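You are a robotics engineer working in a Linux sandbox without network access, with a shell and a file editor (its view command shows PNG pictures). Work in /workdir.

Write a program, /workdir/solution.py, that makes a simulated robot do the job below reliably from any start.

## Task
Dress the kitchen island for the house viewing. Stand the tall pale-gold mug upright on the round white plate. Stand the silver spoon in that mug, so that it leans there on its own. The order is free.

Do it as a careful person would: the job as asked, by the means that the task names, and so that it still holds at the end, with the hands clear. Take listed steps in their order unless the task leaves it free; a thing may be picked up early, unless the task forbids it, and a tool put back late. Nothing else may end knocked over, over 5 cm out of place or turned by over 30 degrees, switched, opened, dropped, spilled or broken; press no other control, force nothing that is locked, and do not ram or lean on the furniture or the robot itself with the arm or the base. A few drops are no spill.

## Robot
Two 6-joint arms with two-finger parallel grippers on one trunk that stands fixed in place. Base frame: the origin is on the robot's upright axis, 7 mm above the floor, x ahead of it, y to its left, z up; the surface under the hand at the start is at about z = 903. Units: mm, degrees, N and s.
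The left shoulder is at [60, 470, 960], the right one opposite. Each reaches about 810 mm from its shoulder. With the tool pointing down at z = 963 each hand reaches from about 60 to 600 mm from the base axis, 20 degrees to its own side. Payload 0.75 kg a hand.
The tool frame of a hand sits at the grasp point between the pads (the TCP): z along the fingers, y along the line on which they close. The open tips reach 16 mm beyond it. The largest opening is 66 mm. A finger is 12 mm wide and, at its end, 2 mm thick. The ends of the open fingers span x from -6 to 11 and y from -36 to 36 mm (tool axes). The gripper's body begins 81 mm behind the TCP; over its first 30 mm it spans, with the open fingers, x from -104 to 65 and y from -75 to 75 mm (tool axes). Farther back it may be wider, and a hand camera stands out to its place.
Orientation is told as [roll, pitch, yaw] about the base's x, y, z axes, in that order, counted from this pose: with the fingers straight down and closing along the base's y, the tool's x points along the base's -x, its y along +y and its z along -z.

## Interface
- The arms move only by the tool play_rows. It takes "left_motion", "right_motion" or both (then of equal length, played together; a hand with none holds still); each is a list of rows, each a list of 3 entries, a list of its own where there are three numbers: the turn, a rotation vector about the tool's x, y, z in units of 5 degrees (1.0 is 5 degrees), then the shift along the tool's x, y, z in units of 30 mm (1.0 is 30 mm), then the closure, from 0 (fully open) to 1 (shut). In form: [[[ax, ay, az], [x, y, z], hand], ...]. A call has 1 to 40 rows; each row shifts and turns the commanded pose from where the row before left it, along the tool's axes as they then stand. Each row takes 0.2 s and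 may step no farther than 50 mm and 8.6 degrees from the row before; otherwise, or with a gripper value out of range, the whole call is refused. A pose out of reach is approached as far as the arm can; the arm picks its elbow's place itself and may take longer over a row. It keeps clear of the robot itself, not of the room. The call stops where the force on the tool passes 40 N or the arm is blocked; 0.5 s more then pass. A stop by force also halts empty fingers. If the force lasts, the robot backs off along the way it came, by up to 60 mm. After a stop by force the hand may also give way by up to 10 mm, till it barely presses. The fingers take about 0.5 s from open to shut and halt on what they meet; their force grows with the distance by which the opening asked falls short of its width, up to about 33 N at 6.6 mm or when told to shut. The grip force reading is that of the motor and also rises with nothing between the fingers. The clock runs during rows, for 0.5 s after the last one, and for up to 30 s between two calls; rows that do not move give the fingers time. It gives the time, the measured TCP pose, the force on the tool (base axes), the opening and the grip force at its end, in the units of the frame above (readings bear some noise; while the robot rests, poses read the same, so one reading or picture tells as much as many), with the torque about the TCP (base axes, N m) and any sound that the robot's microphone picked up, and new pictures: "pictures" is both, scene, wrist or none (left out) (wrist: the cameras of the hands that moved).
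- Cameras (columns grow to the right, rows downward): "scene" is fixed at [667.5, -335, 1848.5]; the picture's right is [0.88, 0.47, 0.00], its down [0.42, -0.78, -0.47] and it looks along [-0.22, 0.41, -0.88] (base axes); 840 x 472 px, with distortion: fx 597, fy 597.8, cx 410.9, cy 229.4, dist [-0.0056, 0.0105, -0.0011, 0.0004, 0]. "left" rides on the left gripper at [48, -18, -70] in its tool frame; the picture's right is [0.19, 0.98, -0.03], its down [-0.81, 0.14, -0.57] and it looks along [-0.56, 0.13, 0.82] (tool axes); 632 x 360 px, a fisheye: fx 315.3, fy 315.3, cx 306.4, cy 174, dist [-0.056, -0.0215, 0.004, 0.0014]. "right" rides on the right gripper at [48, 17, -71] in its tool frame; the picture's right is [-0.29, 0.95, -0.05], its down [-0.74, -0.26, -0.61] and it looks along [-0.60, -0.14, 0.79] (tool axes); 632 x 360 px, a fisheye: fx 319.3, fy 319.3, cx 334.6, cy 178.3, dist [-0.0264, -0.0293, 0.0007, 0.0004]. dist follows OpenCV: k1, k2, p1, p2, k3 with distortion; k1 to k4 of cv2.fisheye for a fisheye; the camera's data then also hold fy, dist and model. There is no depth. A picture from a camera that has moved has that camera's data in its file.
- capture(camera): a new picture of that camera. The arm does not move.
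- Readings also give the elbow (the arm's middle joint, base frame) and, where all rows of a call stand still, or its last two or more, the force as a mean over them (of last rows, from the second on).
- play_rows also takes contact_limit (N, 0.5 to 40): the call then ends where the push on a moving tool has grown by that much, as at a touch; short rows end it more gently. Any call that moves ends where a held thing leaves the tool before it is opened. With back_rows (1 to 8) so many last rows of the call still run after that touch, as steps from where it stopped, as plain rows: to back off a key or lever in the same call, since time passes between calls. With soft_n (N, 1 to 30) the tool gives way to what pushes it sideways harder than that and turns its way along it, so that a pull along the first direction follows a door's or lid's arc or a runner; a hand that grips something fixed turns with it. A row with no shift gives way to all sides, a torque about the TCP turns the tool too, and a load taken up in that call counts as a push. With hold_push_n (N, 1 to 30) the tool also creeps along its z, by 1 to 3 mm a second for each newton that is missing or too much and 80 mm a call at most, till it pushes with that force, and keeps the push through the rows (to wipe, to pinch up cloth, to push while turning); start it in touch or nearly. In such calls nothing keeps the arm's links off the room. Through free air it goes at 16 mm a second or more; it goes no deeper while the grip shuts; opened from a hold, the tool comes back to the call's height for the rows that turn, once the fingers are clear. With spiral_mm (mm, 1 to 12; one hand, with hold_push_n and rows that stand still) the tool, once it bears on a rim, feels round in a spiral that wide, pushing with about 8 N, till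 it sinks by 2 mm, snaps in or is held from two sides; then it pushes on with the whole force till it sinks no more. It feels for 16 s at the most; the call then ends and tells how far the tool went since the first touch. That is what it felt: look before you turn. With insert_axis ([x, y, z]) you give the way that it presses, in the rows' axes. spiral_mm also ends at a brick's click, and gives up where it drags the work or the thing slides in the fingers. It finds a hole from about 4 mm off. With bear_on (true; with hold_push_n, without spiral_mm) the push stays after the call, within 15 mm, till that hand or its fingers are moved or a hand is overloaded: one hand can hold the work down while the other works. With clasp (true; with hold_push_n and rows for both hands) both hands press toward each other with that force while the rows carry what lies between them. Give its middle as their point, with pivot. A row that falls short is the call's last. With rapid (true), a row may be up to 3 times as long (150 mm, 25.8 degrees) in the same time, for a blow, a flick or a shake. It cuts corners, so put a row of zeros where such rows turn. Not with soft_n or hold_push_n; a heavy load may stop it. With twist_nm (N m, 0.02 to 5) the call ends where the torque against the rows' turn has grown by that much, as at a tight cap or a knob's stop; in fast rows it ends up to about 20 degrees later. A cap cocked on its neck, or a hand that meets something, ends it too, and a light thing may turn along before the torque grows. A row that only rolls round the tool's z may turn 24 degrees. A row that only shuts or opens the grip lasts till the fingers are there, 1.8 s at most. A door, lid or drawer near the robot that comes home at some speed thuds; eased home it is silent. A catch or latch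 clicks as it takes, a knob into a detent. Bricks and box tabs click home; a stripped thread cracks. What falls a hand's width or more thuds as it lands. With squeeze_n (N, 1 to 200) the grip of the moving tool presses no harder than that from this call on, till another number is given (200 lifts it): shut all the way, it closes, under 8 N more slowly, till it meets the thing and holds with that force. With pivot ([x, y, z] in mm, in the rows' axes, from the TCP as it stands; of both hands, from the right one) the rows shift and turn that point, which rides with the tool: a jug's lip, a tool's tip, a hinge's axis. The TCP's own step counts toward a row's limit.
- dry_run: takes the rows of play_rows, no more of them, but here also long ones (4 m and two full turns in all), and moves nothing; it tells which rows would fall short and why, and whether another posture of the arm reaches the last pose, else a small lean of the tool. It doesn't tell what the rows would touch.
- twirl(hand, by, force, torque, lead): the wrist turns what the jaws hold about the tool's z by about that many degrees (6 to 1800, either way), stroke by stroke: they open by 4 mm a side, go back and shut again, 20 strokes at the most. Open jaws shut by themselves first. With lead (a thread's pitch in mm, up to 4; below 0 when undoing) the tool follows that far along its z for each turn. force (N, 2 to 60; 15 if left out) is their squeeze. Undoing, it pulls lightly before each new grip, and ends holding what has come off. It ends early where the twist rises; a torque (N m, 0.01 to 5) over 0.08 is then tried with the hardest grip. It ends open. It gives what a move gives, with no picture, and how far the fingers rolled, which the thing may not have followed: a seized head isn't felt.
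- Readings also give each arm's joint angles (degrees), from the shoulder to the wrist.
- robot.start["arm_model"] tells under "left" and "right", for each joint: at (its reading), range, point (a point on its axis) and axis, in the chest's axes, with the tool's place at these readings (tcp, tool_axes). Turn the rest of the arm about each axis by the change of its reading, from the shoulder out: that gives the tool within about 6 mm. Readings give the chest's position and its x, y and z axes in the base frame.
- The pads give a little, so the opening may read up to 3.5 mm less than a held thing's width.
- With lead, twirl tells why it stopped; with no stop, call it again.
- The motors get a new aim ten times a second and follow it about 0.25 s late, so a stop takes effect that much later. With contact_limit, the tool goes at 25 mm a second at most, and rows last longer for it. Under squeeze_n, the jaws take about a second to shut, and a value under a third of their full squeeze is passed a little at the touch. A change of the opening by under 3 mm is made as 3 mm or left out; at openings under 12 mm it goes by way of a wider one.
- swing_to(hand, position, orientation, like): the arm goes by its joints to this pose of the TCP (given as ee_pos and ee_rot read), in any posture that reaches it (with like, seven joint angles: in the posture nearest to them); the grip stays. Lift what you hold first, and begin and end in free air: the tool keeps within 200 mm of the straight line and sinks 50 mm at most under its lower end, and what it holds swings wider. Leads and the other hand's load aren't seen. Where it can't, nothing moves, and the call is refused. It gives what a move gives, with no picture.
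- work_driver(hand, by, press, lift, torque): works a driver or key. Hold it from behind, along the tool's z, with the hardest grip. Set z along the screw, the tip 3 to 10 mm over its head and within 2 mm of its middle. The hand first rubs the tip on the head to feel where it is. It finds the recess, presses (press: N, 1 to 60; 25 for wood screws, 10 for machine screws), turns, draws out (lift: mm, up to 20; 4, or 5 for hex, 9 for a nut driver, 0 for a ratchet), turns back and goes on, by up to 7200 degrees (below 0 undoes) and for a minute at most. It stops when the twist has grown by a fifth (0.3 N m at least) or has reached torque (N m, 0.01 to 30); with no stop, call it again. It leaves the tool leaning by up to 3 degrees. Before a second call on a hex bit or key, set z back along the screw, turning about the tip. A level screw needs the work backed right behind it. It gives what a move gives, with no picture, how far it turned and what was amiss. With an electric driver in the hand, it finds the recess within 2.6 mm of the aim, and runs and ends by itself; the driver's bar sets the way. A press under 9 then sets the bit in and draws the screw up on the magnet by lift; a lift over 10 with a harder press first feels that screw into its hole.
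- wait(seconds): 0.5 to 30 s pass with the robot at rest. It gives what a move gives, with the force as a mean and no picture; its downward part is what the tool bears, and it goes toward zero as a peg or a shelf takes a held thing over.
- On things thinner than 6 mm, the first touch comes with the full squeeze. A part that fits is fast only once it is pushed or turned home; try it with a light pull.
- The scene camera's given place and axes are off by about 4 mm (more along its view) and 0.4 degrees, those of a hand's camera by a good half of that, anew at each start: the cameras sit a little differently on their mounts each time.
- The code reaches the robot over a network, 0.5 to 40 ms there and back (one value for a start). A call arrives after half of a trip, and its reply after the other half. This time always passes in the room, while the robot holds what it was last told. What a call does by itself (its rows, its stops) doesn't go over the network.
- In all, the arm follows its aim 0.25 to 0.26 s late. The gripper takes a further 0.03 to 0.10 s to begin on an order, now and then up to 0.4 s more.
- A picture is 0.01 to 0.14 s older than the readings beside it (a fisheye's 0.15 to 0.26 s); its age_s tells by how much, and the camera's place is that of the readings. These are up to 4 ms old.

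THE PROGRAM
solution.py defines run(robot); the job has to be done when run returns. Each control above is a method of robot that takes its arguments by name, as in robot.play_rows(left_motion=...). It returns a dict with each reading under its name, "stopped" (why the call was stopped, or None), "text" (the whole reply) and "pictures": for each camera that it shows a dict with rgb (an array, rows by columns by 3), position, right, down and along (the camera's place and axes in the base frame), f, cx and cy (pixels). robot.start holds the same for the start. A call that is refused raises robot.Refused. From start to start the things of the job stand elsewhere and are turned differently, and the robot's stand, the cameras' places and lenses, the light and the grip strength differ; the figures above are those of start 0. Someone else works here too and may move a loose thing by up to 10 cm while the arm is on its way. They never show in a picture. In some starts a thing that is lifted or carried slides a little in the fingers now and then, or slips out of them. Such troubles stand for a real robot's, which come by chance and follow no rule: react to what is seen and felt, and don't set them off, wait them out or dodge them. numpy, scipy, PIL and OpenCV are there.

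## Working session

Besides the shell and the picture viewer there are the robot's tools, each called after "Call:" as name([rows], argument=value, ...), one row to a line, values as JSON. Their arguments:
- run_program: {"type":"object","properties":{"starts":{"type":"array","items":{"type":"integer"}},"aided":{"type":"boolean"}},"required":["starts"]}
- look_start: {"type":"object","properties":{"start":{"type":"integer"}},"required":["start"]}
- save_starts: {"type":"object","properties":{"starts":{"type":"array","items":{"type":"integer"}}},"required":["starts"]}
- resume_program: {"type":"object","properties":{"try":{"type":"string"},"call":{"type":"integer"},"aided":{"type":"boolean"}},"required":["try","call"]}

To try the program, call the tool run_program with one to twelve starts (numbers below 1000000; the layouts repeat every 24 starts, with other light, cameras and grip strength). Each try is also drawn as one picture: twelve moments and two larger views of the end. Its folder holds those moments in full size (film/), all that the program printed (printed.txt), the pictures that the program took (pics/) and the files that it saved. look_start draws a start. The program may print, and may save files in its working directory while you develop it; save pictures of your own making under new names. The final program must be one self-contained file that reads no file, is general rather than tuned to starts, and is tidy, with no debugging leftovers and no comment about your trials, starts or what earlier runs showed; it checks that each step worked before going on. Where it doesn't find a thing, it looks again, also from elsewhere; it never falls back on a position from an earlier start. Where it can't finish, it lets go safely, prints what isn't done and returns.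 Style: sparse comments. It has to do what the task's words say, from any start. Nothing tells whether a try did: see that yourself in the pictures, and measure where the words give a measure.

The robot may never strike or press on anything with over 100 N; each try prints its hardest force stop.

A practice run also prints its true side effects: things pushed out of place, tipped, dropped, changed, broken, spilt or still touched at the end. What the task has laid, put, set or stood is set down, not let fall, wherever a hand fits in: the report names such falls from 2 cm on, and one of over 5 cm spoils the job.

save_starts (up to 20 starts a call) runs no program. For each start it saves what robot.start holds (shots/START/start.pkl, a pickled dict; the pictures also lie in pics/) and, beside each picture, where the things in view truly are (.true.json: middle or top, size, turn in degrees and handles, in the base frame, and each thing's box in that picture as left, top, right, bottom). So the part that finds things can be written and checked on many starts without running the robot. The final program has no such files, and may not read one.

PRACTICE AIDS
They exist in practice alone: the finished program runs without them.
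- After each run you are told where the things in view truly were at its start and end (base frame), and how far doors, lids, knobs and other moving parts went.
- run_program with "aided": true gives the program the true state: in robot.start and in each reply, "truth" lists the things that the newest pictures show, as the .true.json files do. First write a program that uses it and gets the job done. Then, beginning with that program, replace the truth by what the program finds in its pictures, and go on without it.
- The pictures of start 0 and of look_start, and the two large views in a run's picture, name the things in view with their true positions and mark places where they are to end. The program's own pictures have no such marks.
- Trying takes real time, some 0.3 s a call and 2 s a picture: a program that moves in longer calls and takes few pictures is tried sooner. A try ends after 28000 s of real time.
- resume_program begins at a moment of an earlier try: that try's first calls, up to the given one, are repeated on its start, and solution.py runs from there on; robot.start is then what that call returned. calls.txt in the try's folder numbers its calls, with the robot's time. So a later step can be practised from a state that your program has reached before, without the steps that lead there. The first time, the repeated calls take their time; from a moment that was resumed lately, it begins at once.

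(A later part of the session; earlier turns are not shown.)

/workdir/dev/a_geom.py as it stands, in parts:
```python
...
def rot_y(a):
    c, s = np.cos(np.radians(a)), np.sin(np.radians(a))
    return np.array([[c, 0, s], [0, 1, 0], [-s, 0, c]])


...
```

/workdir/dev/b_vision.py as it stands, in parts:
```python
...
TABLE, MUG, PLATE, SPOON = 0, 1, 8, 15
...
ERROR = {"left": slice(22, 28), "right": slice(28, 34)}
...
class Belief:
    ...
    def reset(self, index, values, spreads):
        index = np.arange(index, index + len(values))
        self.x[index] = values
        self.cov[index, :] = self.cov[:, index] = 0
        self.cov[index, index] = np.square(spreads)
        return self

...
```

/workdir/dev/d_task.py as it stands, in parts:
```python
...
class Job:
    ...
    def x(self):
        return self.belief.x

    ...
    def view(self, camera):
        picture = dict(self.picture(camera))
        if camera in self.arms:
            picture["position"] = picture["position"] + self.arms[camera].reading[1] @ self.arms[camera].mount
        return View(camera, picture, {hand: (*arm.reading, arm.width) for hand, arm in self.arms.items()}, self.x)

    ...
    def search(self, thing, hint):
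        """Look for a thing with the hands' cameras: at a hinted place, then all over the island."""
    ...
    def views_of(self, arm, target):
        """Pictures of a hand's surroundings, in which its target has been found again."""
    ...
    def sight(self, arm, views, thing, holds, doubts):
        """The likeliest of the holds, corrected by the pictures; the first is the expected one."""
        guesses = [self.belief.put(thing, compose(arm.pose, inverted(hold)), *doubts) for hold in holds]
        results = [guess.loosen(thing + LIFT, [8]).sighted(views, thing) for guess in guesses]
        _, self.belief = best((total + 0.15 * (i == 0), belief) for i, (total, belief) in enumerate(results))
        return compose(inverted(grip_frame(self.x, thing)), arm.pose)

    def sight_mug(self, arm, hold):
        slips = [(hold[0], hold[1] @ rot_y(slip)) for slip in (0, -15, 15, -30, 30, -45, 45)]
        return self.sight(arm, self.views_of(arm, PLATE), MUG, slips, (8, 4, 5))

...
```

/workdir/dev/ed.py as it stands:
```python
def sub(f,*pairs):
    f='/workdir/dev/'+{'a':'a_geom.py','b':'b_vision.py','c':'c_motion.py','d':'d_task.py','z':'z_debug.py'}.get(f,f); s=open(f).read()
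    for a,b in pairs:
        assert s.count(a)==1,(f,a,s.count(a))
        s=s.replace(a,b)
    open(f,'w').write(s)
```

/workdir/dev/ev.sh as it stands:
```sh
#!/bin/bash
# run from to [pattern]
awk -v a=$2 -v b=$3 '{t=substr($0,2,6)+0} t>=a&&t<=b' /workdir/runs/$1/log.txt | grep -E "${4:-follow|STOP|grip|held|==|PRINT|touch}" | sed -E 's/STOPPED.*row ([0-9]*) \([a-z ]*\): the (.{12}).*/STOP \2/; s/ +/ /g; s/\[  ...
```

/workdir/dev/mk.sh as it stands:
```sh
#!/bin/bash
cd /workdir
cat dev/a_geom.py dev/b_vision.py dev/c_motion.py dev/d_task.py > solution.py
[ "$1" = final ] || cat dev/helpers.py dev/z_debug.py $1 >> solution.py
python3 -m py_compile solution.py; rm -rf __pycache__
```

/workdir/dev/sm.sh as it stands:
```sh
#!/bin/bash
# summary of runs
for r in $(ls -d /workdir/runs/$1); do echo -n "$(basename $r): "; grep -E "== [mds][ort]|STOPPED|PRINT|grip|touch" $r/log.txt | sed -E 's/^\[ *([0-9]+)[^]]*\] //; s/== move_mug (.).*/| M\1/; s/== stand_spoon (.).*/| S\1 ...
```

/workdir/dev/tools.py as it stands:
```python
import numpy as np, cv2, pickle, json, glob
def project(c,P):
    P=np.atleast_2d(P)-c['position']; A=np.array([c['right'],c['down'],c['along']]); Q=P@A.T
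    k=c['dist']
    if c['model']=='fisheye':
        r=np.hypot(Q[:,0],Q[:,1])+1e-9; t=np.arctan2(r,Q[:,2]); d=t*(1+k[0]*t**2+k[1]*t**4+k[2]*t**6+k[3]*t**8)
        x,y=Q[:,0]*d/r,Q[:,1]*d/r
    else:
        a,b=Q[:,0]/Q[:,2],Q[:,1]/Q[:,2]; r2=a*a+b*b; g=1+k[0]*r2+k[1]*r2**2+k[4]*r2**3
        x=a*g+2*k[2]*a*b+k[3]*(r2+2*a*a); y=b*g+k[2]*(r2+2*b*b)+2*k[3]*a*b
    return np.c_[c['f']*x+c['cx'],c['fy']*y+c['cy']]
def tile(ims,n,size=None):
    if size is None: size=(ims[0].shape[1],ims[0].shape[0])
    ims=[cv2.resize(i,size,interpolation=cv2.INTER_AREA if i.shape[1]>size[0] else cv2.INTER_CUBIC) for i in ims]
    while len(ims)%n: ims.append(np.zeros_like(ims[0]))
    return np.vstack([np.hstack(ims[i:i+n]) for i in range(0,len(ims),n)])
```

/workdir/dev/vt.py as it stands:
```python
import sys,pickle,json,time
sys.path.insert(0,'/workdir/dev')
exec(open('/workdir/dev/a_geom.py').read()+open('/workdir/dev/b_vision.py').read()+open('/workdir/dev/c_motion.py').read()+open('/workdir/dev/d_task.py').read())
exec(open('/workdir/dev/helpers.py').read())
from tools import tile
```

```bash
cd /workdir && dev/sm.sh '057*' | sed 's/STOP r held thing left the tool/SLIP/g'; X='s/ mug\[[^]]*\] y[^ ]* t[^ ]* z[^ ]*//' dev/ev.sh 057_start133 230 290 'follow left|grip|fit spoon|PRINT' | cut -c1-160; for r in 136 139; do X='s/ mug\[[^]]*\] y[^ ]* t[^ ]* z[^ ]*//; s/miss.* w /w /' dev/ev.sh 057_start$r 300 470 'follow right|STOP|grip' | grep -B2 -A1 STOP | cut -c1-140; done
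```

```text
057_start130: | Ml t0 <the mug moved> | Ml t0 w9.3 h2 t0 | Mr t0 w9.0 h-0 t0 | Sr h7 w8.7 t0 <Done.> 
057_start131: | Ml t0 <the mug moved> | Ml t0 w9.6 h0 t2 | Ml t0 w9.6 h0 t0 | Mr t0 w9.3 h-1 t0 | Sr h-3 w8.7 t0 <Done.> 
057_start132: | Ml t0 w9.2 h-3 t0 | Sr h8 w7.9 t0 <Done.> 
057_start133: | Ml t0 w10.2 h-1 t0 | Sl t0 <the spoon moved> | D15l h32 w0.0 <the fingers have missed the spoon> | D15l h18 w8.2 t0 | Sl h9 w9.6 t0 <Done.> 
057_start134: | Ml t0 w9.9 h-1 t0 | Sr h4 w9.0 t0 STOP40 <Done.> 
057_start135: | Ml t0 w9.5 h0 t0 | Sr h5 w9.1 t0 <Done.> 
057_start136: | Ml t85 <the mug moved> | D1l h7 w9.9 t85 | Ml t85 w7.0 h3 t0 | Ml t0 w10.4 h-0 t0 | Sr h1 w9.4 SLIP; t0 <r held t> | Sr h3 w9.5 t0 <Done.> 
057_start137: | Ml t0 w10.1 h1 t0 | Mr t0 w10.1 h-6 t0 | Sr h2 w9.8 t0 <Done.> 
057_start138: | Ml t0 w9.0 h0 t0 | Mr t0 w8.8 h12 t7 | Mr t0 w9.0 h3 t1 | Sr t0 <the spoon moved> | Sr h6 w8.2 t1 <Done.> 
057_start139: | Ml t0 w10.0 h0 t0 | Mr t0 w10.0 h0 t0 | Sr h-1 w9.6 SLIP t0 <r held > | Sr h2 w9.6 SLIP t0 <r held > | Sr h1 w9.6 t0 <Done.> 
[239 #69] l [560 425 1154] miss [-1 1 3] [0 -0 0] F [-23 3 -17] w 66 q [-5 19 46 2 93 -4] L [6 -3 3 -10.]
[239 #70] fit spoon 0 OK [599 311 97 103 0 0 1] tab 909 err [2 10 0 6] hand 
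[268 #73] l [584 224 1028] miss [1 2 2] [0 -0 -0] F [-9 5 -2] w 66 q [-24 25 63 0 62 -119] L [6 -3 1 -14.]
[268 #74] fit spoon 0.66 OK [599 310 97 103 -0 0 2] tab 909 err [2 9 0 5] hand [-1 -2 11 2 -0 0]
[272 #75] l [609 212 967] miss [-3 -0 -1] [0 0 0] F [-21 7 -2] w 28 q [-23 34 64 -4 55 -117] L [4 -3 2 -12.] spoon[605 238 922] y97 t14 z907
[272 #76] fit spoon 0.56 OK [598 313 98 103 0 0 2] tab 909 err [1 12 1 5] hand [3 -7 11 3 0 0]
[275 #77] l [609 215 947] miss [4 -4 11] [-1 -1 -0] F [20 -11 4] w 27 q [-23 31 70 -6 46 -115] L [3 -6 -2 -23.] spoon[605 239 922] y97 t14 z907
[276 #78] l [609 215 943] miss [3 -4 14] [-1 -1 0] F [16 -9 18] w 27 q [-23 31 71 -6 45 -115] L [3 -6 -2 -23.] spoon[605 239 922] y97 t14 z907
[277 #79] l [609 215 939] miss [3 -3 18] [-1 -1 0] F [13 -9 19] w 27 q [-23 31 71 -6 45 -115] L [3 -6 -2 -23.] spoon[605 239 922] y97 t14 z907
[279 #80] l [609 215 935] miss [3 -3 22] [-1 -2 0] F [13 -8 22] w 27 q [-23 31 72 -6 44 -115] L [3 -6 -2 -23.] spoon[605 239 922] y97 t14 z907
[280 #81] l [609 215 931] miss [3 -3 26] [-1 -2 0] F [7 -6 23] w 27 q [-23 31 72 -6 44 -115] L [3 -6 -2 -23.] spoon[605 239 922] y97 t14 z907
[282 #82] grip left 0 0 25 spoon[616 242 921] y99 t1 z912
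[289 #84] l [591 223 1056] miss [-8 13 -49] [1 1 -0] F [1 -0 -8] w 28 q [-21 22 76 -5 51 -114] L [-2 -15 6 -8.] spoon[614 250 922] y99 t14 z907
[289 #84] PRINT Setback: the fingers have missed the spoon
[366 #136] grip right 0 9 32 spoon[508 -203 928] y84 t0 z918
[368 #137] r [508 -242 946] w 9 q [19 23 83 21 65 106] L [-3 -4 0 -0.] spoon[508 -202 942] y84 t0 z932
[368 #138] STOP held thing l
[371 #139] grip right 23 23 0 spoon[509 -207 928] y86 t17 z912
[333 #117] grip right 0 9 22 spoon[488 -240 920] y87 t0 z910
[335 #118] r [491 -277 941] w 9 q [15 19 88 22 68 97] L [-8 -8 9 4.] spoon[485 -238 941] y88 t4 z925
[335 #119] STOP held thing l
[342 #120] grip right 23 23 0 spoon[503 -352 920] y92 t17 z904
--
[441 #146] grip right 0 9 23 spoon[504 -352 920] y93 t16 z905
[444 #147] r [512 -392 943] w 9 q [0 27 75 21 89 84] L [-9 -9 18 15.] spoon[501 -352 941] y94 t15 z926
[444 #148] STOP held thing l
[449 #149] grip right 23 23 0 spoon[499 -393 920] y94 t0 z911
```

```bash
cd /workdir && dev/ev.sh 057_start138 150 300 'follow right.* w [0-9]\.|follow right.* w 3|grip|held|fit plate|==|state' | cut -c1-165
```

```text
[157 #50] fit plate 0.97 OK [678 -224 0 93 0 0 0] tab 905 err [0 1 0 0] hand [3 4 -0 1 -0 0]
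[157 #50] state lies True in False off 365.5
[170 #51] == move_mug right (array([-0 , 8.1, 4]), array([[-0 , 1 , 0],
[197 #60] grip right 31 31 0 mug[463 87 975] y131 t0 z905
[199 #61] r [404 109 996] miss [0 -0 -1] [-0 0 0] F [-9 -16 2] w 31 q [66 33 82 -115 24 126] L [-3 -3 4 -3.] mug[463 87 975] y131 t0 z905
[201 #63] r [421 124 996] miss [-0 -0 0] [-0 0 0] F [-9 -17 2] w 31 q [65 37 76 -111 22 121] L [-4 -4 4 -2.] mug[463 87 975] y131 t0 z905
[203 #64] grip right 0 8 33 mug[463 87 975] y131 t0 z905
[206 #65] r [421 124 1041] miss [2 0 -12] [-0 0 -0] F [0 1 -12] w 8 q [65 35 72 -96 21 105] L [1 7 5 -1.] mug[464 87 1003] y130 t3 z930
[208 #66] r [421 124 1041] miss [-2 1 3] [0 -0 0] F [4 11 -10] w 8 q [65 33 72 -96 21 104] L [1 5 5 -2.] mug[460 89 1019] y131 t3 z946
[211 #67] r [493 66 1035] miss [-2 1 6] [0 0 0] F [-2 -1 -0] w 8 q [57 32 74 -98 21 106] L [-2 3 2 -3.] mug[528 30 1013] y126 t13 z930
[212 #68] r [493 66 1035] miss [2 1 -3] [-0 -0 0] F [1 2 2] w 8 q [57 34 74 -100 21 109] L [5 3 -3 -4.] mug[533 29 1004] y126 t13 z921
[215 #69] r [559 -1 1035] miss [-0 -0 -4] [-0 0 -0] F [14 19 -8] w 8 q [49 32 77 -100 22 109] L [6 6 -1 -1.] mug[590 -46 1003] y118 t13 z920
[218 #70] r [614 -77 1035] miss [-0 0 -0] [0 0 0] F [9 7 -9] w 8 q [42 31 78 -99 22 108] L [6 5 0 0.] mug[640 -125 1007] y111 t17 z921
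[221 #71] r [657 -159 1035] miss [-1 -0 -2] [-0 0 -0] F [8 4 -7] w 8 q [34 30 80 -98 23 108] L [6 4 2 1.] mug[676 -212 1006] y102 t18 z919
[221 #73] fit plate 0.81 OK [678 -224 0 93 0 0 0] tab 904 err [0 1 0 1] hand 
[221 #73] fit plate 0.96 OK [678 -224 0 93 0 0 0] tab 904 err [0 1 0 1] hand [0 0 0 0 -0 1]
[221 #73] held mug [77, 17] [687 -230 103 91 37 -7 10] err [2 0 1] slip [7 5 -4] [-9 7 -3]
[225 #74] r [651 -153 1031] miss [0 -1 2] [0 0 -0] F [-1 -0 1] w 8 q [37 32 82 -118 37 122] L [3 3 2 1.] mug[672 -210 1017] y100 t5 z941
[225 #76] fit plate 0.99 OK [678 -224 0 93 0 0 0] tab 905 err [0 1 0 1] hand 
[225 #76] fit plate 0.78 OK [678 -224 0 93 0 0 0] tab 905 err [0 1 0 1] hand [0 0 0 0 -0 0]
[225 #76] held mug [68, 11] [687 -229 105 90 36 3 -6] err [12 -3 -0] slip [14 4 2] [-2 4 -9]
[230 #77] r [650 -146 1038] miss [0 -0 4] [0 -0 -0] F [-15 -14 -3] w 8 q [39 34 74 -93 39 101] L [1 2 1 -1.] mug[662 -205 1019] y93 t13 z937
[230 #79] fit plate 0.98 OK [677 -224 -0 93 0 0 0] tab 906 err [-0 1 -0 0] hand 
[230 #79] fit plate 0.88 OK [677 -224 -0 93 0 0 0] tab 906 err [-0 1 -0 0] hand [0 0 0 0 -0 0]
[230 #79] held mug [62, 0] [682 -225 102 90 50 2 -5] err [18 -4 12] slip [16 5 -3] [3 2 -12]
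[233 #80] r [652 -147 1023] miss [-0 -0 -1] [-0 0 -0] F [-16 -11 -2] w 8 q [39 34 72 -83 37 94] L [2 3 0 -2.] mug[659 -205 994] y92 t19 z908
[235 #81] r [652 -147 1019] miss [-0 -0 -1] [-0 0 0] F [2 5 3] w 8 q [39 34 73 -84 37 95] L [2 3 0 -2.] mug[659 -204 990] y92 t19 z905
[236 #82] r [652 -147 1015] miss [-0 -0 -0] [-0 0 0] F [-2 -3 1] w 8 q [39 35 73 -84 37 96] L [2 3 0 -2.] mug[659 -205 988] y92 t19 z902
[237 #83] r [652 -147 1011] miss [0 0 3] [-0 -0 0] F [2 2 4] w 8 q [39 35 73 -85 37 97] L [2 3 0 -2.] mug[660 -204 988] y92 t18 z902
[239 #84] r [652 -147 1007] miss [-0 1 6] [-0 -0 0] F [4 3 4] w 8 q [39 35 73 -86 37 97] L [2 3 0 -2.] mug[660 -204 987] y92 t18 z903
[240 #85] r [652 -147 1003] miss [0 1 10] [-0 -1 0] F [1 3 6] w 8 q [39 35 73 -87 37 98] L [2 3 0 -2.] mug[660 -203 987] y92 t18 z903
[242 #86] grip right 31 31 0 mug[649 -199 985] y80 t7 z908
[243 #87] r [652 -146 998] miss [1 2 4] [0 -0 -0] F [2 2 5] w 31 q [39 36 74 -90 37 102] L [-2 -3 -4 -3.] mug[650 -198 985] y78 t6 z908
[246 #88] r [630 -145 999] miss [-0 2 -2] [0 0 0] F [16 12 -4] w 31 q [41 33 80 -92 38 106] L [-1 -1 -4 -3.] mug[638 -195 981] y93 t0 z911
[250 #89] r [542 -145 1002] miss [0 -0 -1] [0 0 0] F [13 13 -4] w 31 q [48 22 98 -96 46 116] L [-1 -1 -1 -2.] mug[638 -195 981] y93 t0 z911
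[250 #89] == survey
[266 #92] fit plate 0.98 OK [677 -224 -0 93 0 0 0] tab 908 err [-0 1 -0 0] hand 
[283 #95] fit plate 0 OK [678 -225 -0 93 0 0 0] tab 908 err [0 0 -0 0] hand [2 1 0 -2 2 2]
[283 #95] state lies True in False off 44.3
[283 #95] == move_mug right (array([-0 , 7.2, 6]), array([[-0 , 1 , 0],
```

```bash
cd /workdir && grep -E 'view [0-9]+ [a-z]+ ' runs/057_start138/log.txt | awk '$2>215 && $2<235' | cut -c1-50; cat dev/t17.py; python3 - <<'EOF'
import cv2,sys,re
sys.path.insert(0,'dev')
from tools import tile
K=[int(m[2]) for l in open('runs/057_start138/log.txt') for m in [re.match(r'\[ *([\d.]+) #\d+\] view (\d+)',l)] if m and 215<float(m[1])<235]
cv2.imwrite('/tmp/o.png',tile([cv2.resize(cv2.imread(f'runs/057_start138/o{k:02d}.jpg'),(632,356)) for k in K],2))
EOF
```

```text
[ 221.6 #72] view 14 scene views_of mug[ 676 -212 
[ 221.6 #73] view 15 left views_of mug[ 676 -212 1
[ 225.3 #75] view 16 scene views_of mug[ 672 -210 
[ 225.3 #76] view 17 left views_of mug[ 672 -210 1
[ 230.2 #78] view 18 scene views_of mug[ 662 -205 
[ 230.2 #79] view 19 left views_of mug[ 662 -205 1
from vt import *
import glob,re,os
ANCHOR=os.environ.get('ANCHOR','1')=='1'
class FA:
    parked=False
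    def __init__(s,j,h): s.job=j; s.hand=h
    pose=Arm.pose
class FJ(Job):
    def __init__(s): s.arms={h:FA(s,h) for h in HANDS}; s.error_limit=99
    def view(s,c): w=s.q[c]; return View(w['name'],w['pic'],w['arms'],s.x)
def ext(w):
    x=np.r_[w['x'][:34],0,0,0,100,0,0,0,0]; c=np.eye(42)*.01; c[:34,:34]=w['cov'][:34,:34]; return Belief(x,c)
def one(f):
    V=pickle.load(open(f,'rb')); out=[]; hold=None; j=FJ(); pitch=112
    for i,w in enumerate(V):
        if w['by']=='expect' and w['fits'] and w['fits'][-1][0]==SPOON:
            z=rot_z(w['x'][SPOON+YAW]).T@w['arms'][w['name']][1][:,2]; pitch=np.degrees(np.arctan2(-z[2],-z[0]))
        if w['by'] not in('sight','<listcomp>'): hold=None; continue
        if w['name']!='scene' or not w['fits'] or w['fits'][-1][0]!=SPOON or not len(w['truth']): continue
        j.q={'scene':w}; two=V[i+1]['by']==w['by'] and V[i+1]['name']!='scene'
        if two: j.q[V[i+1]['name']]=V[i+1]
        j.belief=ext(w)
        for h in HANDS: a=j.arms[h]; a.reading=w['arms'][h][:2]; a.width=w['arms'][h][2]; a.parked=not two
        arm=min(j.arms.values(),key=lambda a:a.width); look=hold is not None and not ANCHOR
        try: hold=j.sight_spoon(arm,pinch_pose(0,180,pitch))
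        except Setback: continue
        T=w['truth']; T=T['things'] if isinstance(T,dict) else T; t=[t for t in T if t['name']=='spoon']; m=true_thing(T,MUG)
        if not t or m is None: continue
        t=t[0]; off=np.r_[j.x[1:3]-m[:2],j.x[0]+j.x[MUG+LIFT]-m[4]]; e=to_world(j.x,SPOON,[-65,0,10])-t['centre']-off
        ax=unit(np.array(t['centre'])-t['handles'][0]); P=t['centre']+ax*t['size'][0]*.49
        ep=to_world(j.x,SPOON,[33,0,10])-P-off
        out.append((f[5:-10].replace('start',''),i,*e,*ep,two,arm.width,*(hold[0]-pinch_pose(0,180,pitch)[0]),*rotvec(hold[1]@pinch_pose(0,180,pitch)[1].T)))
    return out
def report(tag):
    from multiprocessing import Pool
    R=sum(Pool(2).map(one,sorted(sum([glob.glob(f'runs/{r}/views.pkl') for r in sys.argv[1:]],[])),1),[])
    E=np.array([r[2:] for r in R]); M=np.c_[np.hypot(E[:,0],E[:,1]),abs(E[:,2]),np.hypot(E[:,3],E[:,4])]
    print(tag,len(R),'med',np.median(E,0),'p50',np.percentile(M,50,0),'p90',np.percentile(M,90,0),'max',M.max(0))
    for k in np.argsort(-M[:,0]-M[:,2])[:7]: print('  ',R[k][0],R[k][1],np.int_(E[k]))
    pickle.dump(R,open('/tmp/t17.pkl','wb'))
if __name__=='__main__': report('')
```

View /tmp/o.png

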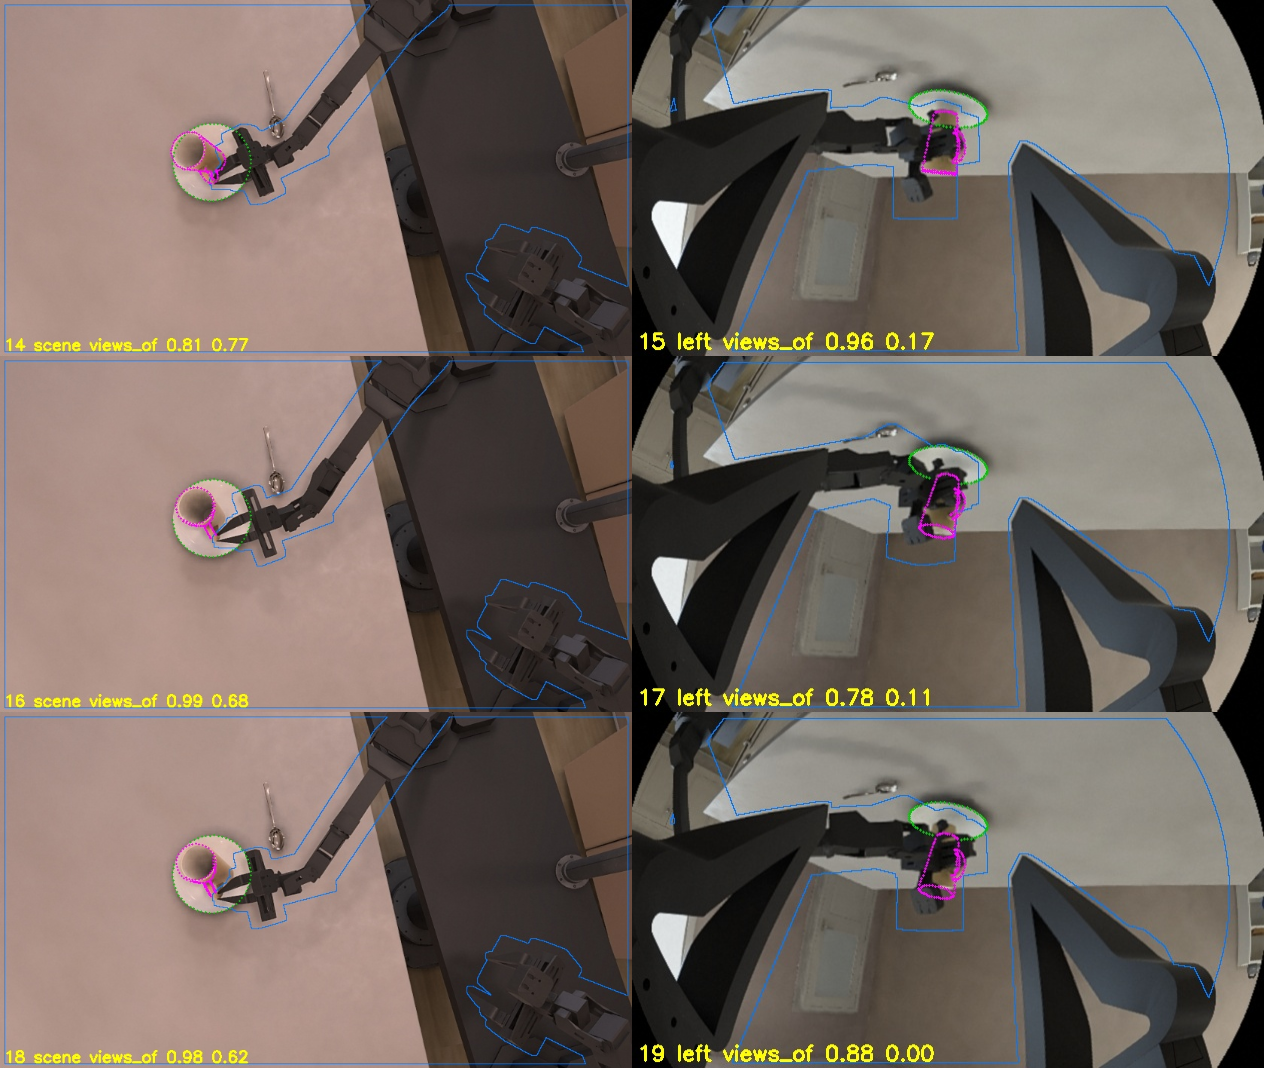

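```bash
cd /workdir && grep -h -A1 ' take_mug ' runs/057*/log.txt | grep -oE 'fit mug [-0-9.]+' | awk '{printf "%s ",$3}'; python3 - <<'EOF'
import sys; sys.path.insert(0,'dev')
from ed import sub
sub('d',('''    def sight_mug(self, arm, hold):
        slips = [(hold[0], hold[1] @ rot_y(slip)) for slip in (0, -15, 15, -30, 30, -45, 45)]
        return self.sight(arm, self.views_of(arm, PLATE), MUG, slips, (8, 4, 5))
''','''    def sight_mug(self, arm, hold):
        """The hand's own camera tells how the mug sits in it, the others where it is."""
        slips = [(hold[0], hold[1] @ rot_y(slip)) for slip in (0, -15, 15, -30, 30, -45, 45)]
        self.belief.reset(ERROR[arm.hand].start, self.x[ERROR[arm.hand]], [0.1] * 6)
        hold = self.sight(arm, [self.view(arm.hand)], MUG, slips, (4, 4, 6))
        holds, doubts = ([hold], (8, 3, 2)) if self.belief.score else (slips, (8, 4, 5))
        return self.sight(arm, self.views_of(arm, PLATE), MUG, holds, doubts)
'''))
EOF
dev/mk.sh
```

```text
0.73 0.77 0.82 0.86 0.79 0.76 0.62 0.81 0.81 0.74 0.51 0.63 0.79 0.8 0.79 0.81 0.47 0.83 
```

Call:
run_program(starts=[138,13,21,107,112], aided=true)

```text
start 138: the program ran to its end; ended at 532 s after 172 calls; force stops 0; side effects: none; picture: runs/058_start138/film.png
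truly, at the start (base frame, mm): latte mug middle [528.0, 57.0, 975.0], turned 86.0 degrees; side plate top [678.0, -226.0, 911.0], turned -61.0 degrees; spoon middle [502.0, -328.0, 913.0], turned 86.0 degrees; gold mug top [526.0, 42.0, 911.0], turned 86.0 degrees; side plate middle [678.0, -226.0, 915.0], turned -61.0 degrees
truly, at the end (base frame, mm): latte mug middle [669.0, -216.0, 981.0], turned 91.0 degrees; side plate top [678.0, -226.0, 911.0], turned -61.0 degrees; spoon middle [685.0, -230.0, 1002.0], turned -167.0 degrees; gold mug top [669.0, -232.0, 918.0], turned 91.0 degrees; far island unit drawer middle [486.0, -687.0, 782.0], slid to 0.0 (shut 0.0, open 475.0)
truly, parts that move: middle island unit drawer slides from 0 (shut) to 475 (open) mm: 0 at the start, 0 to 0 on the way, 0 at the end; near island unit drawer slides from 0 (shut) to 475 (open) mm: 0 at the start, 0 to 0 on the way, 0 at the end; far island unit drawer slides from 0 (shut) to 475 (open) mm: 0 at the start, 0 to 0 on the way, 0 at the end
326 Setback: stopped in row 8 (right hand): the held thing left the tool
532 Done.
t 532.1 calls 172 views 38

start 13: the program ran to its end; ended at 282 s after 91 calls; force stops 0; side effects: none; picture: runs/058_start13/film.png
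truly, at the start (base frame, mm): latte mug middle [482.0, 663.0, 990.0], turned 95.0 degrees; side plate top [690.0, 448.0, 919.0], turned -34.0 degrees; spoon middle [518.0, 277.0, 921.0], turned 95.0 degrees; gold mug top [483.0, 645.0, 920.0], turned 95.0 degrees
truly, at the end (base frame, mm): latte mug middle [690.0, 462.0, 996.0], turned 78.0 degrees; spoon middle [701.0, 429.0, 1020.0], turned 159.0 degrees
truly, parts that move: middle island unit drawer slides from 0 (shut) to 475 (open) mm: 0 at the start, 0 to 0 on the way, 0 at the end; far island unit drawer slides from 0 (shut) to 475 (open) mm: 0 at the start, 0 to 0 on the way, 0 at the end
282 Done.
t 281.7 calls 91 views 20

start 21: the program ran to its end; ended at 582 s after 198 calls; force stops 0; side effects: none; picture: runs/058_start21/film.png
truly, at the start (base frame, mm): latte mug middle [480.0, 66.0, 978.0], turned 92.0 degrees; side plate top [662.0, -141.0, 910.0], turned -171.0 degrees; spoon middle [494.0, -320.0, 913.0], turned 92.0 degrees; side plate middle [662.0, -141.0, 914.0], turned -171.0 degrees
truly, at the end (base frame, mm): latte mug middle [648.0, -126.0, 984.0], turned 115.0 degrees; side plate top [662.0, -141.0, 910.0], turned -171.0 degrees; spoon middle [671.0, -135.0, 1006.0], turned -175.0 degrees; gold mug top [655.0, -141.0, 917.0], turned 115.0 degrees
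truly, parts that move: middle island unit drawer slides from 0 (shut) to 475 (open) mm: 0 at the start, 0 to 0 on the way, 0 at the end; near island unit drawer slides from 0 (shut) to 475 (open) mm: 0 at the start, 0 to 0 on the way, 0 at the end
309 Setback: stopped in row 8 (right hand): the held thing left the tool
400 Setback: stopped in row 6 (right hand): the held thing left the tool
582 Done.
t 582.3 calls 198 views 44

start 107: the program ran to its end; ended at 653 s after 212 calls; force stops 0; side effects: none; picture: runs/058_start107/film.png
truly, at the start (base frame, mm): latte mug middle [555.0, 162.0, 978.0], turned 84.0 degrees; side plate top [687.0, -128.0, 912.0], turned -88.0 degrees; spoon middle [513.0, -222.0, 914.0], turned 84.0 degrees; middle island unit drawer middle [542.0, -29.0, 783.0], slid to 0.0 (shut 0.0, open 475.0)
truly, at the end (base frame, mm): latte mug middle [666.0, -122.0, 985.0], turned 118.0 degrees; side plate top [687.0, -128.0, 912.0], turned -88.0 degrees; spoon middle [689.0, -129.0, 1007.0], turned -176.0 degrees; gold mug top [673.0, -137.0, 919.0], turned 118.0 degrees
truly, parts that move: middle island unit drawer slides from 0 (shut) to 475 (open) mm: 0 at the start, 0 to 0 on the way, 0 at the end; far island unit drawer slides from 0 (shut) to 475 (open) mm: 0 at the start, 0 to 0 on the way, 0 at the end
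197 Setback: the mug is not where it was
653 Done.
t 653.0 calls 212 views 47

start 112: the program ran to its end; ended at 387 s after 126 calls; force stops 0; side effects: none; picture: runs/058_start112/film.png
truly, at the start (base frame, mm): latte mug middle [551.0, 182.0, 996.0], turned 84.0 degrees; side plate top [618.0, -4.0, 925.0], turned -8.0 degrees; spoon middle [508.0, -203.0, 928.0], turned 84.0 degrees; side plate middle [618.0, -4.0, 929.0], turned -8.0 degrees; middle island unit drawer middle [537.0, -11.0, 796.0], slid to 0.0 (shut 0.0, open 475.0)
truly, at the end (base frame, mm): latte mug middle [612.0, 9.0, 1002.0], turned 79.0 degrees; side plate top [618.0, -4.0, 925.0], turned -8.0 degrees; spoon middle [593.0, -20.0, 1024.0], turned 23.0 degrees; gold mug top [609.0, -9.0, 932.0], turned 79.0 degrees
truly, parts that move: middle island unit drawer slides from 0 (shut) to 475 (open) mm: 0 at the start, 0 to 0 on the way, 0 at the end
193 Setback: stopped in row 7 (right hand): the held thing left the tool
387 Done.
t 386.6 calls 126 views 32
```

```bash
cd /workdir && dev/sm.sh '058*' | sed 's/STOP r held thing left the tool/SLIP/g'; for r in runs/058*; do echo $r; grep -E 'held mug|sight_mug' $r/log.txt | sed -E 's/.*view ([0-9]+) .*sight_mug mug\[[^]]*\] (y[^ ]* t[^ ]*).*/v\1 \2/; s/.*held mug//; s/ +/ /g; s/\[ /[/g; s/\[[0-9.]+ [-0-9.]+ ([-0-9]+)[.0-9]* [0-9.]+ [-0-9.]+ ([-0-9.]+ [-0-9.]+) ?\]/y\1 (\2)/; s/([0-9])\.[0-9]? ?([] ])/\1\2/g' | paste - - - ; done; python3 - <<'EOF'
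import cv2,sys,re,glob
sys.path.insert(0,'dev')
from tools import tile
F=[f'{r}/o{int(m[1]):02d}.jpg' for r in sorted(glob.glob('runs/058*')) for l in open(r+'/log.txt') for m in [re.search(r'view (\d+) \w+ sight_mug',l)] if m]
cv2.imwrite('/tmp/o.png',tile([cv2.resize(cv2.imread(f),(474,270)) for f in F[:9]],3))
EOF
```

```text
058_start107: | Ml t0 w9.4 h-2 t0 | Mr t0 <the mug moved> | Ml t0 w9.4 h-2 t0 | Mr t0 w9.4 h-3 t1 | Sr h8 w9.4 t0 <Done.> 
058_start112: | Ml t0 w10.1 h-1 t0 | Sr h16 w9.9 SLIP; t0 <r held t> | Sr h6 w9.5 t1 <Done.> 
058_start13: | Ml t0 w10.3 h-2 t0 | Sl h7 w10.0 t0 <Done.> 
058_start138: | Ml t0 w9.0 h0 t0 | Mr t0 w8.8 h-3 t0 | Sr h11 w8.8 SLIP; t0 <r held t> | Sr h9 w8.8 t0 <Done.> 
058_start21: | Ml t0 w9.6 h0 t0 | Mr t0 w9.6 h-0 t0 STOP r arm was blocked (forearm  STOP r arm was blocked; the com | Sr h1 w8.8 SLIP; t0 <r held t> | Sr h-0 w8.7 SLIP; t0 <r held t> | Sr h-0 w8.7 t0 <Done.> 
runs/058_start107
v6 y126 t6	 [41] y127 (-0 0.2) err [-1 -9 2] slip [0 0 -0] [-0 0 0]	 [81, 78] y124 (-5 0.8) err [-2 -5 -0] slip [-1 4 -1] [-0 5 2]
v19 y125 t5	 [42] y125 (0 -0.5) err [-2 -1 2] slip [0 -0 0] [-0 -0 -0]	 [82, 81] y122 (-3 -0.4) err [-2 -1 -2] slip [2 1 2] [0 3 2]
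v28 y117 t10	 [27] y108 (0 0.3) err [-2 0 -0] slip [0 0 -0] [0 -0 0]	 [78, 28] y107 (-3 9.2) err [-3 2 -8] slip [-1 5 3] [-8 3 1]
v31 y118 t1	 [34] y110 (3 -8.7) err [-4 2 -1] slip [-0 0 -0] [-0 -0 0]	 [81, 43] y110 (-0 0.6) err [-4 1 -6] slip [3 3 -0] [-9 4 -0]
runs/058_start112
v6 y85 t17	 [21] y76 (-0 0.3) err [4 -0 -2] slip [-0 -0 0] [0 0 -0]	 [87, 85] y84 (-7 14.1) err [6 2 -5] slip [0 0 -5] [-14 6 -6]
v9 y76 t1	 [21] y69 (5 -14.3) err [8 5 -4] slip [-0 0 0] [-0 0 -0]	 [87, 87] y72 (-0 1.1) err [7 2 -6] slip [5 0 -6] [-15 6 -4]
runs/058_start13
v6 y78 t5	 [36] y78 (0 0.1) err [1 4 2] slip [0 0 0] [-0 0 -0]	 [86] y78 (-5 1.6) err [-5 3 -4] slip [4 -5 0] [-1 5 -0]
v8 y78 t0	 [33] y78 (4 -1.4) err [1 5 1] slip [0 -0 -0] [-0 0 0]	 [84] y78 (-0 0.) err [-4 5 -3] slip [4 -5 -0] [-1 5 0]
runs/058_start138
v6 y130 t7	 [42] y129 (0 0.3) err [2 0 1] slip [0 -0 0] [-0 -0 -0]	 [84, 91] y129 (-3 2.9) err [2 5 3] slip [-2 4 -5] [-2 3 0]
v15 y95 t3	 [62] y97 (-2 -1.) err [0 9 1] slip [-1 -2 -0] [1 2 -0]	 [59, 0] y96 (-0 -2.8) err [6 0 -2] slip [9 4 5] [1 -1 0]
runs/058_start21
v6 y111 t4	 [44] y111 (0 0.3) err [1 -4 9] slip [-0 -0 0] [-0 0 -0]	 [94, 90] y112 (-3 1.3) err [-1 -4 6] slip [0 -2 -0] [-1 3 -0]
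v15 y117 t33	 [35] y104 (-0 0.2) err [-3 1 7] slip [-0 0 0] [0 0 0]	 [69, 19] y101 (6 29.6) err [2 -0 4] slip [1 18 -1] [-29 -5 1]
v18 y116 t4	 [51] y110 (-4 1.) err [-13 2 -7] slip [-3 -3 0] [-30 0 -3]	 [87, 76] y114 (-1 3.) err [-0 -1 2] slip [7 6 -7] [-2 -3 -4]
```

View /tmp/o.png

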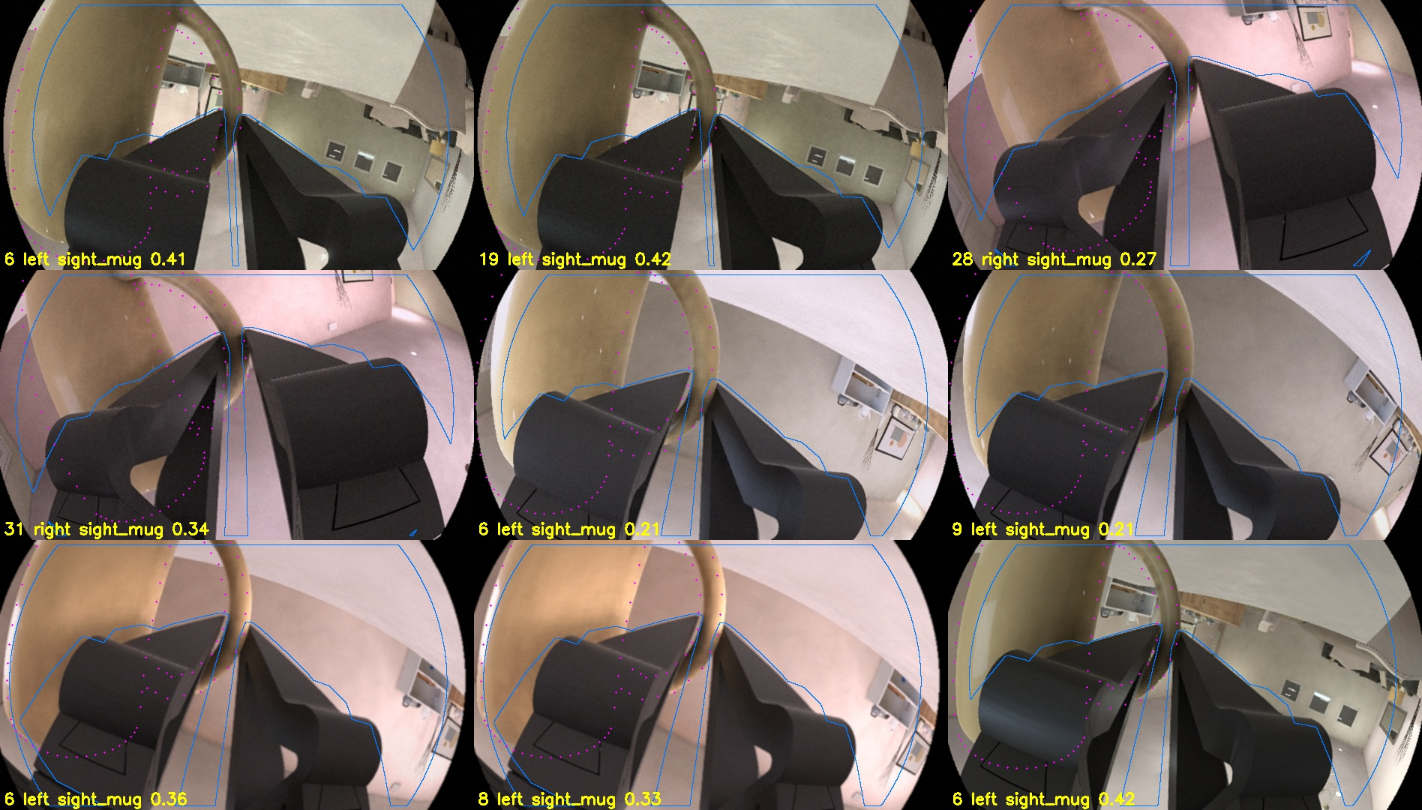

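```bash
cd /workdir; ls; ls dev old; wc -l dev/[abcd]_*.py; cat dev/mk.sh; diff old/v29/d_task.py dev/d_task.py; diff old/v29/b_vision.py dev/b_vision.py; diff old/v29/c_motion.py dev/c_motion.py
```

```text
dev
old
pics
runs
shots
solution.py
start0
dev:
a_geom.py
b_vision.py
base0.py
c_motion.py
crop.py
d_task.py
e1.py
e2.py
e3.py
e4.py
e5.py
e6.py
e7.py
ed.py
ev.sh
helpers.py
lagfit.py
lg.sh
mk.sh
p5.sh
shape.py
sheet.py
sm.sh
t1.py
t10.py
t11.py
t12.py
t13.py
t14.py
t15.py
t16.py
t17.py
t18.py
t19.py
t2.py
t20.py
t21.py
t22.py
t23.py
t24.py
t25.py
t3.py
t4.py
t5.py
t6.py
t7.py
t8.py
t9.py
tools.py
vt.py
x1.py
x10.py
x11.py
x2.py
x3.py
x4.py
x5.py
x6.py
x7.py
x8.py
x9.py
z_debug.py

old:
a_geom.py
b_vision.py
c_motion.py
d_task.py
final_v28.py
v22
v23
v24
v25
v26
v27
v29
  165 dev/a_geom.py
  545 dev/b_vision.py
  240 dev/c_motion.py
  678 dev/d_task.py
 1628 total
#!/bin/bash
cd /workdir
cat dev/a_geom.py dev/b_vision.py dev/c_motion.py dev/d_task.py > solution.py
[ "$1" = final ] || cat dev/helpers.py dev/z_debug.py $1 >> solution.py
python3 -m py_compile solution.py; rm -rf __pycache__
456a457
>         """The hand's own camera tells how the mug sits in it, the others where it is."""
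458c459,462
<         return self.sight(arm, self.views_of(arm, PLATE), MUG, slips, (8, 4, 5))
---
>         self.belief.reset(ERROR[arm.hand].start, self.x[ERROR[arm.hand]], [0.1] * 6)
>         hold = self.sight(arm, [self.view(arm.hand)], MUG, slips, (4, 4, 6))
>         holds, doubts = ([hold], (8, 3, 2)) if self.belief.score else (slips, (8, 4, 5))
>         return self.sight(arm, self.views_of(arm, PLATE), MUG, holds, doubts)
```

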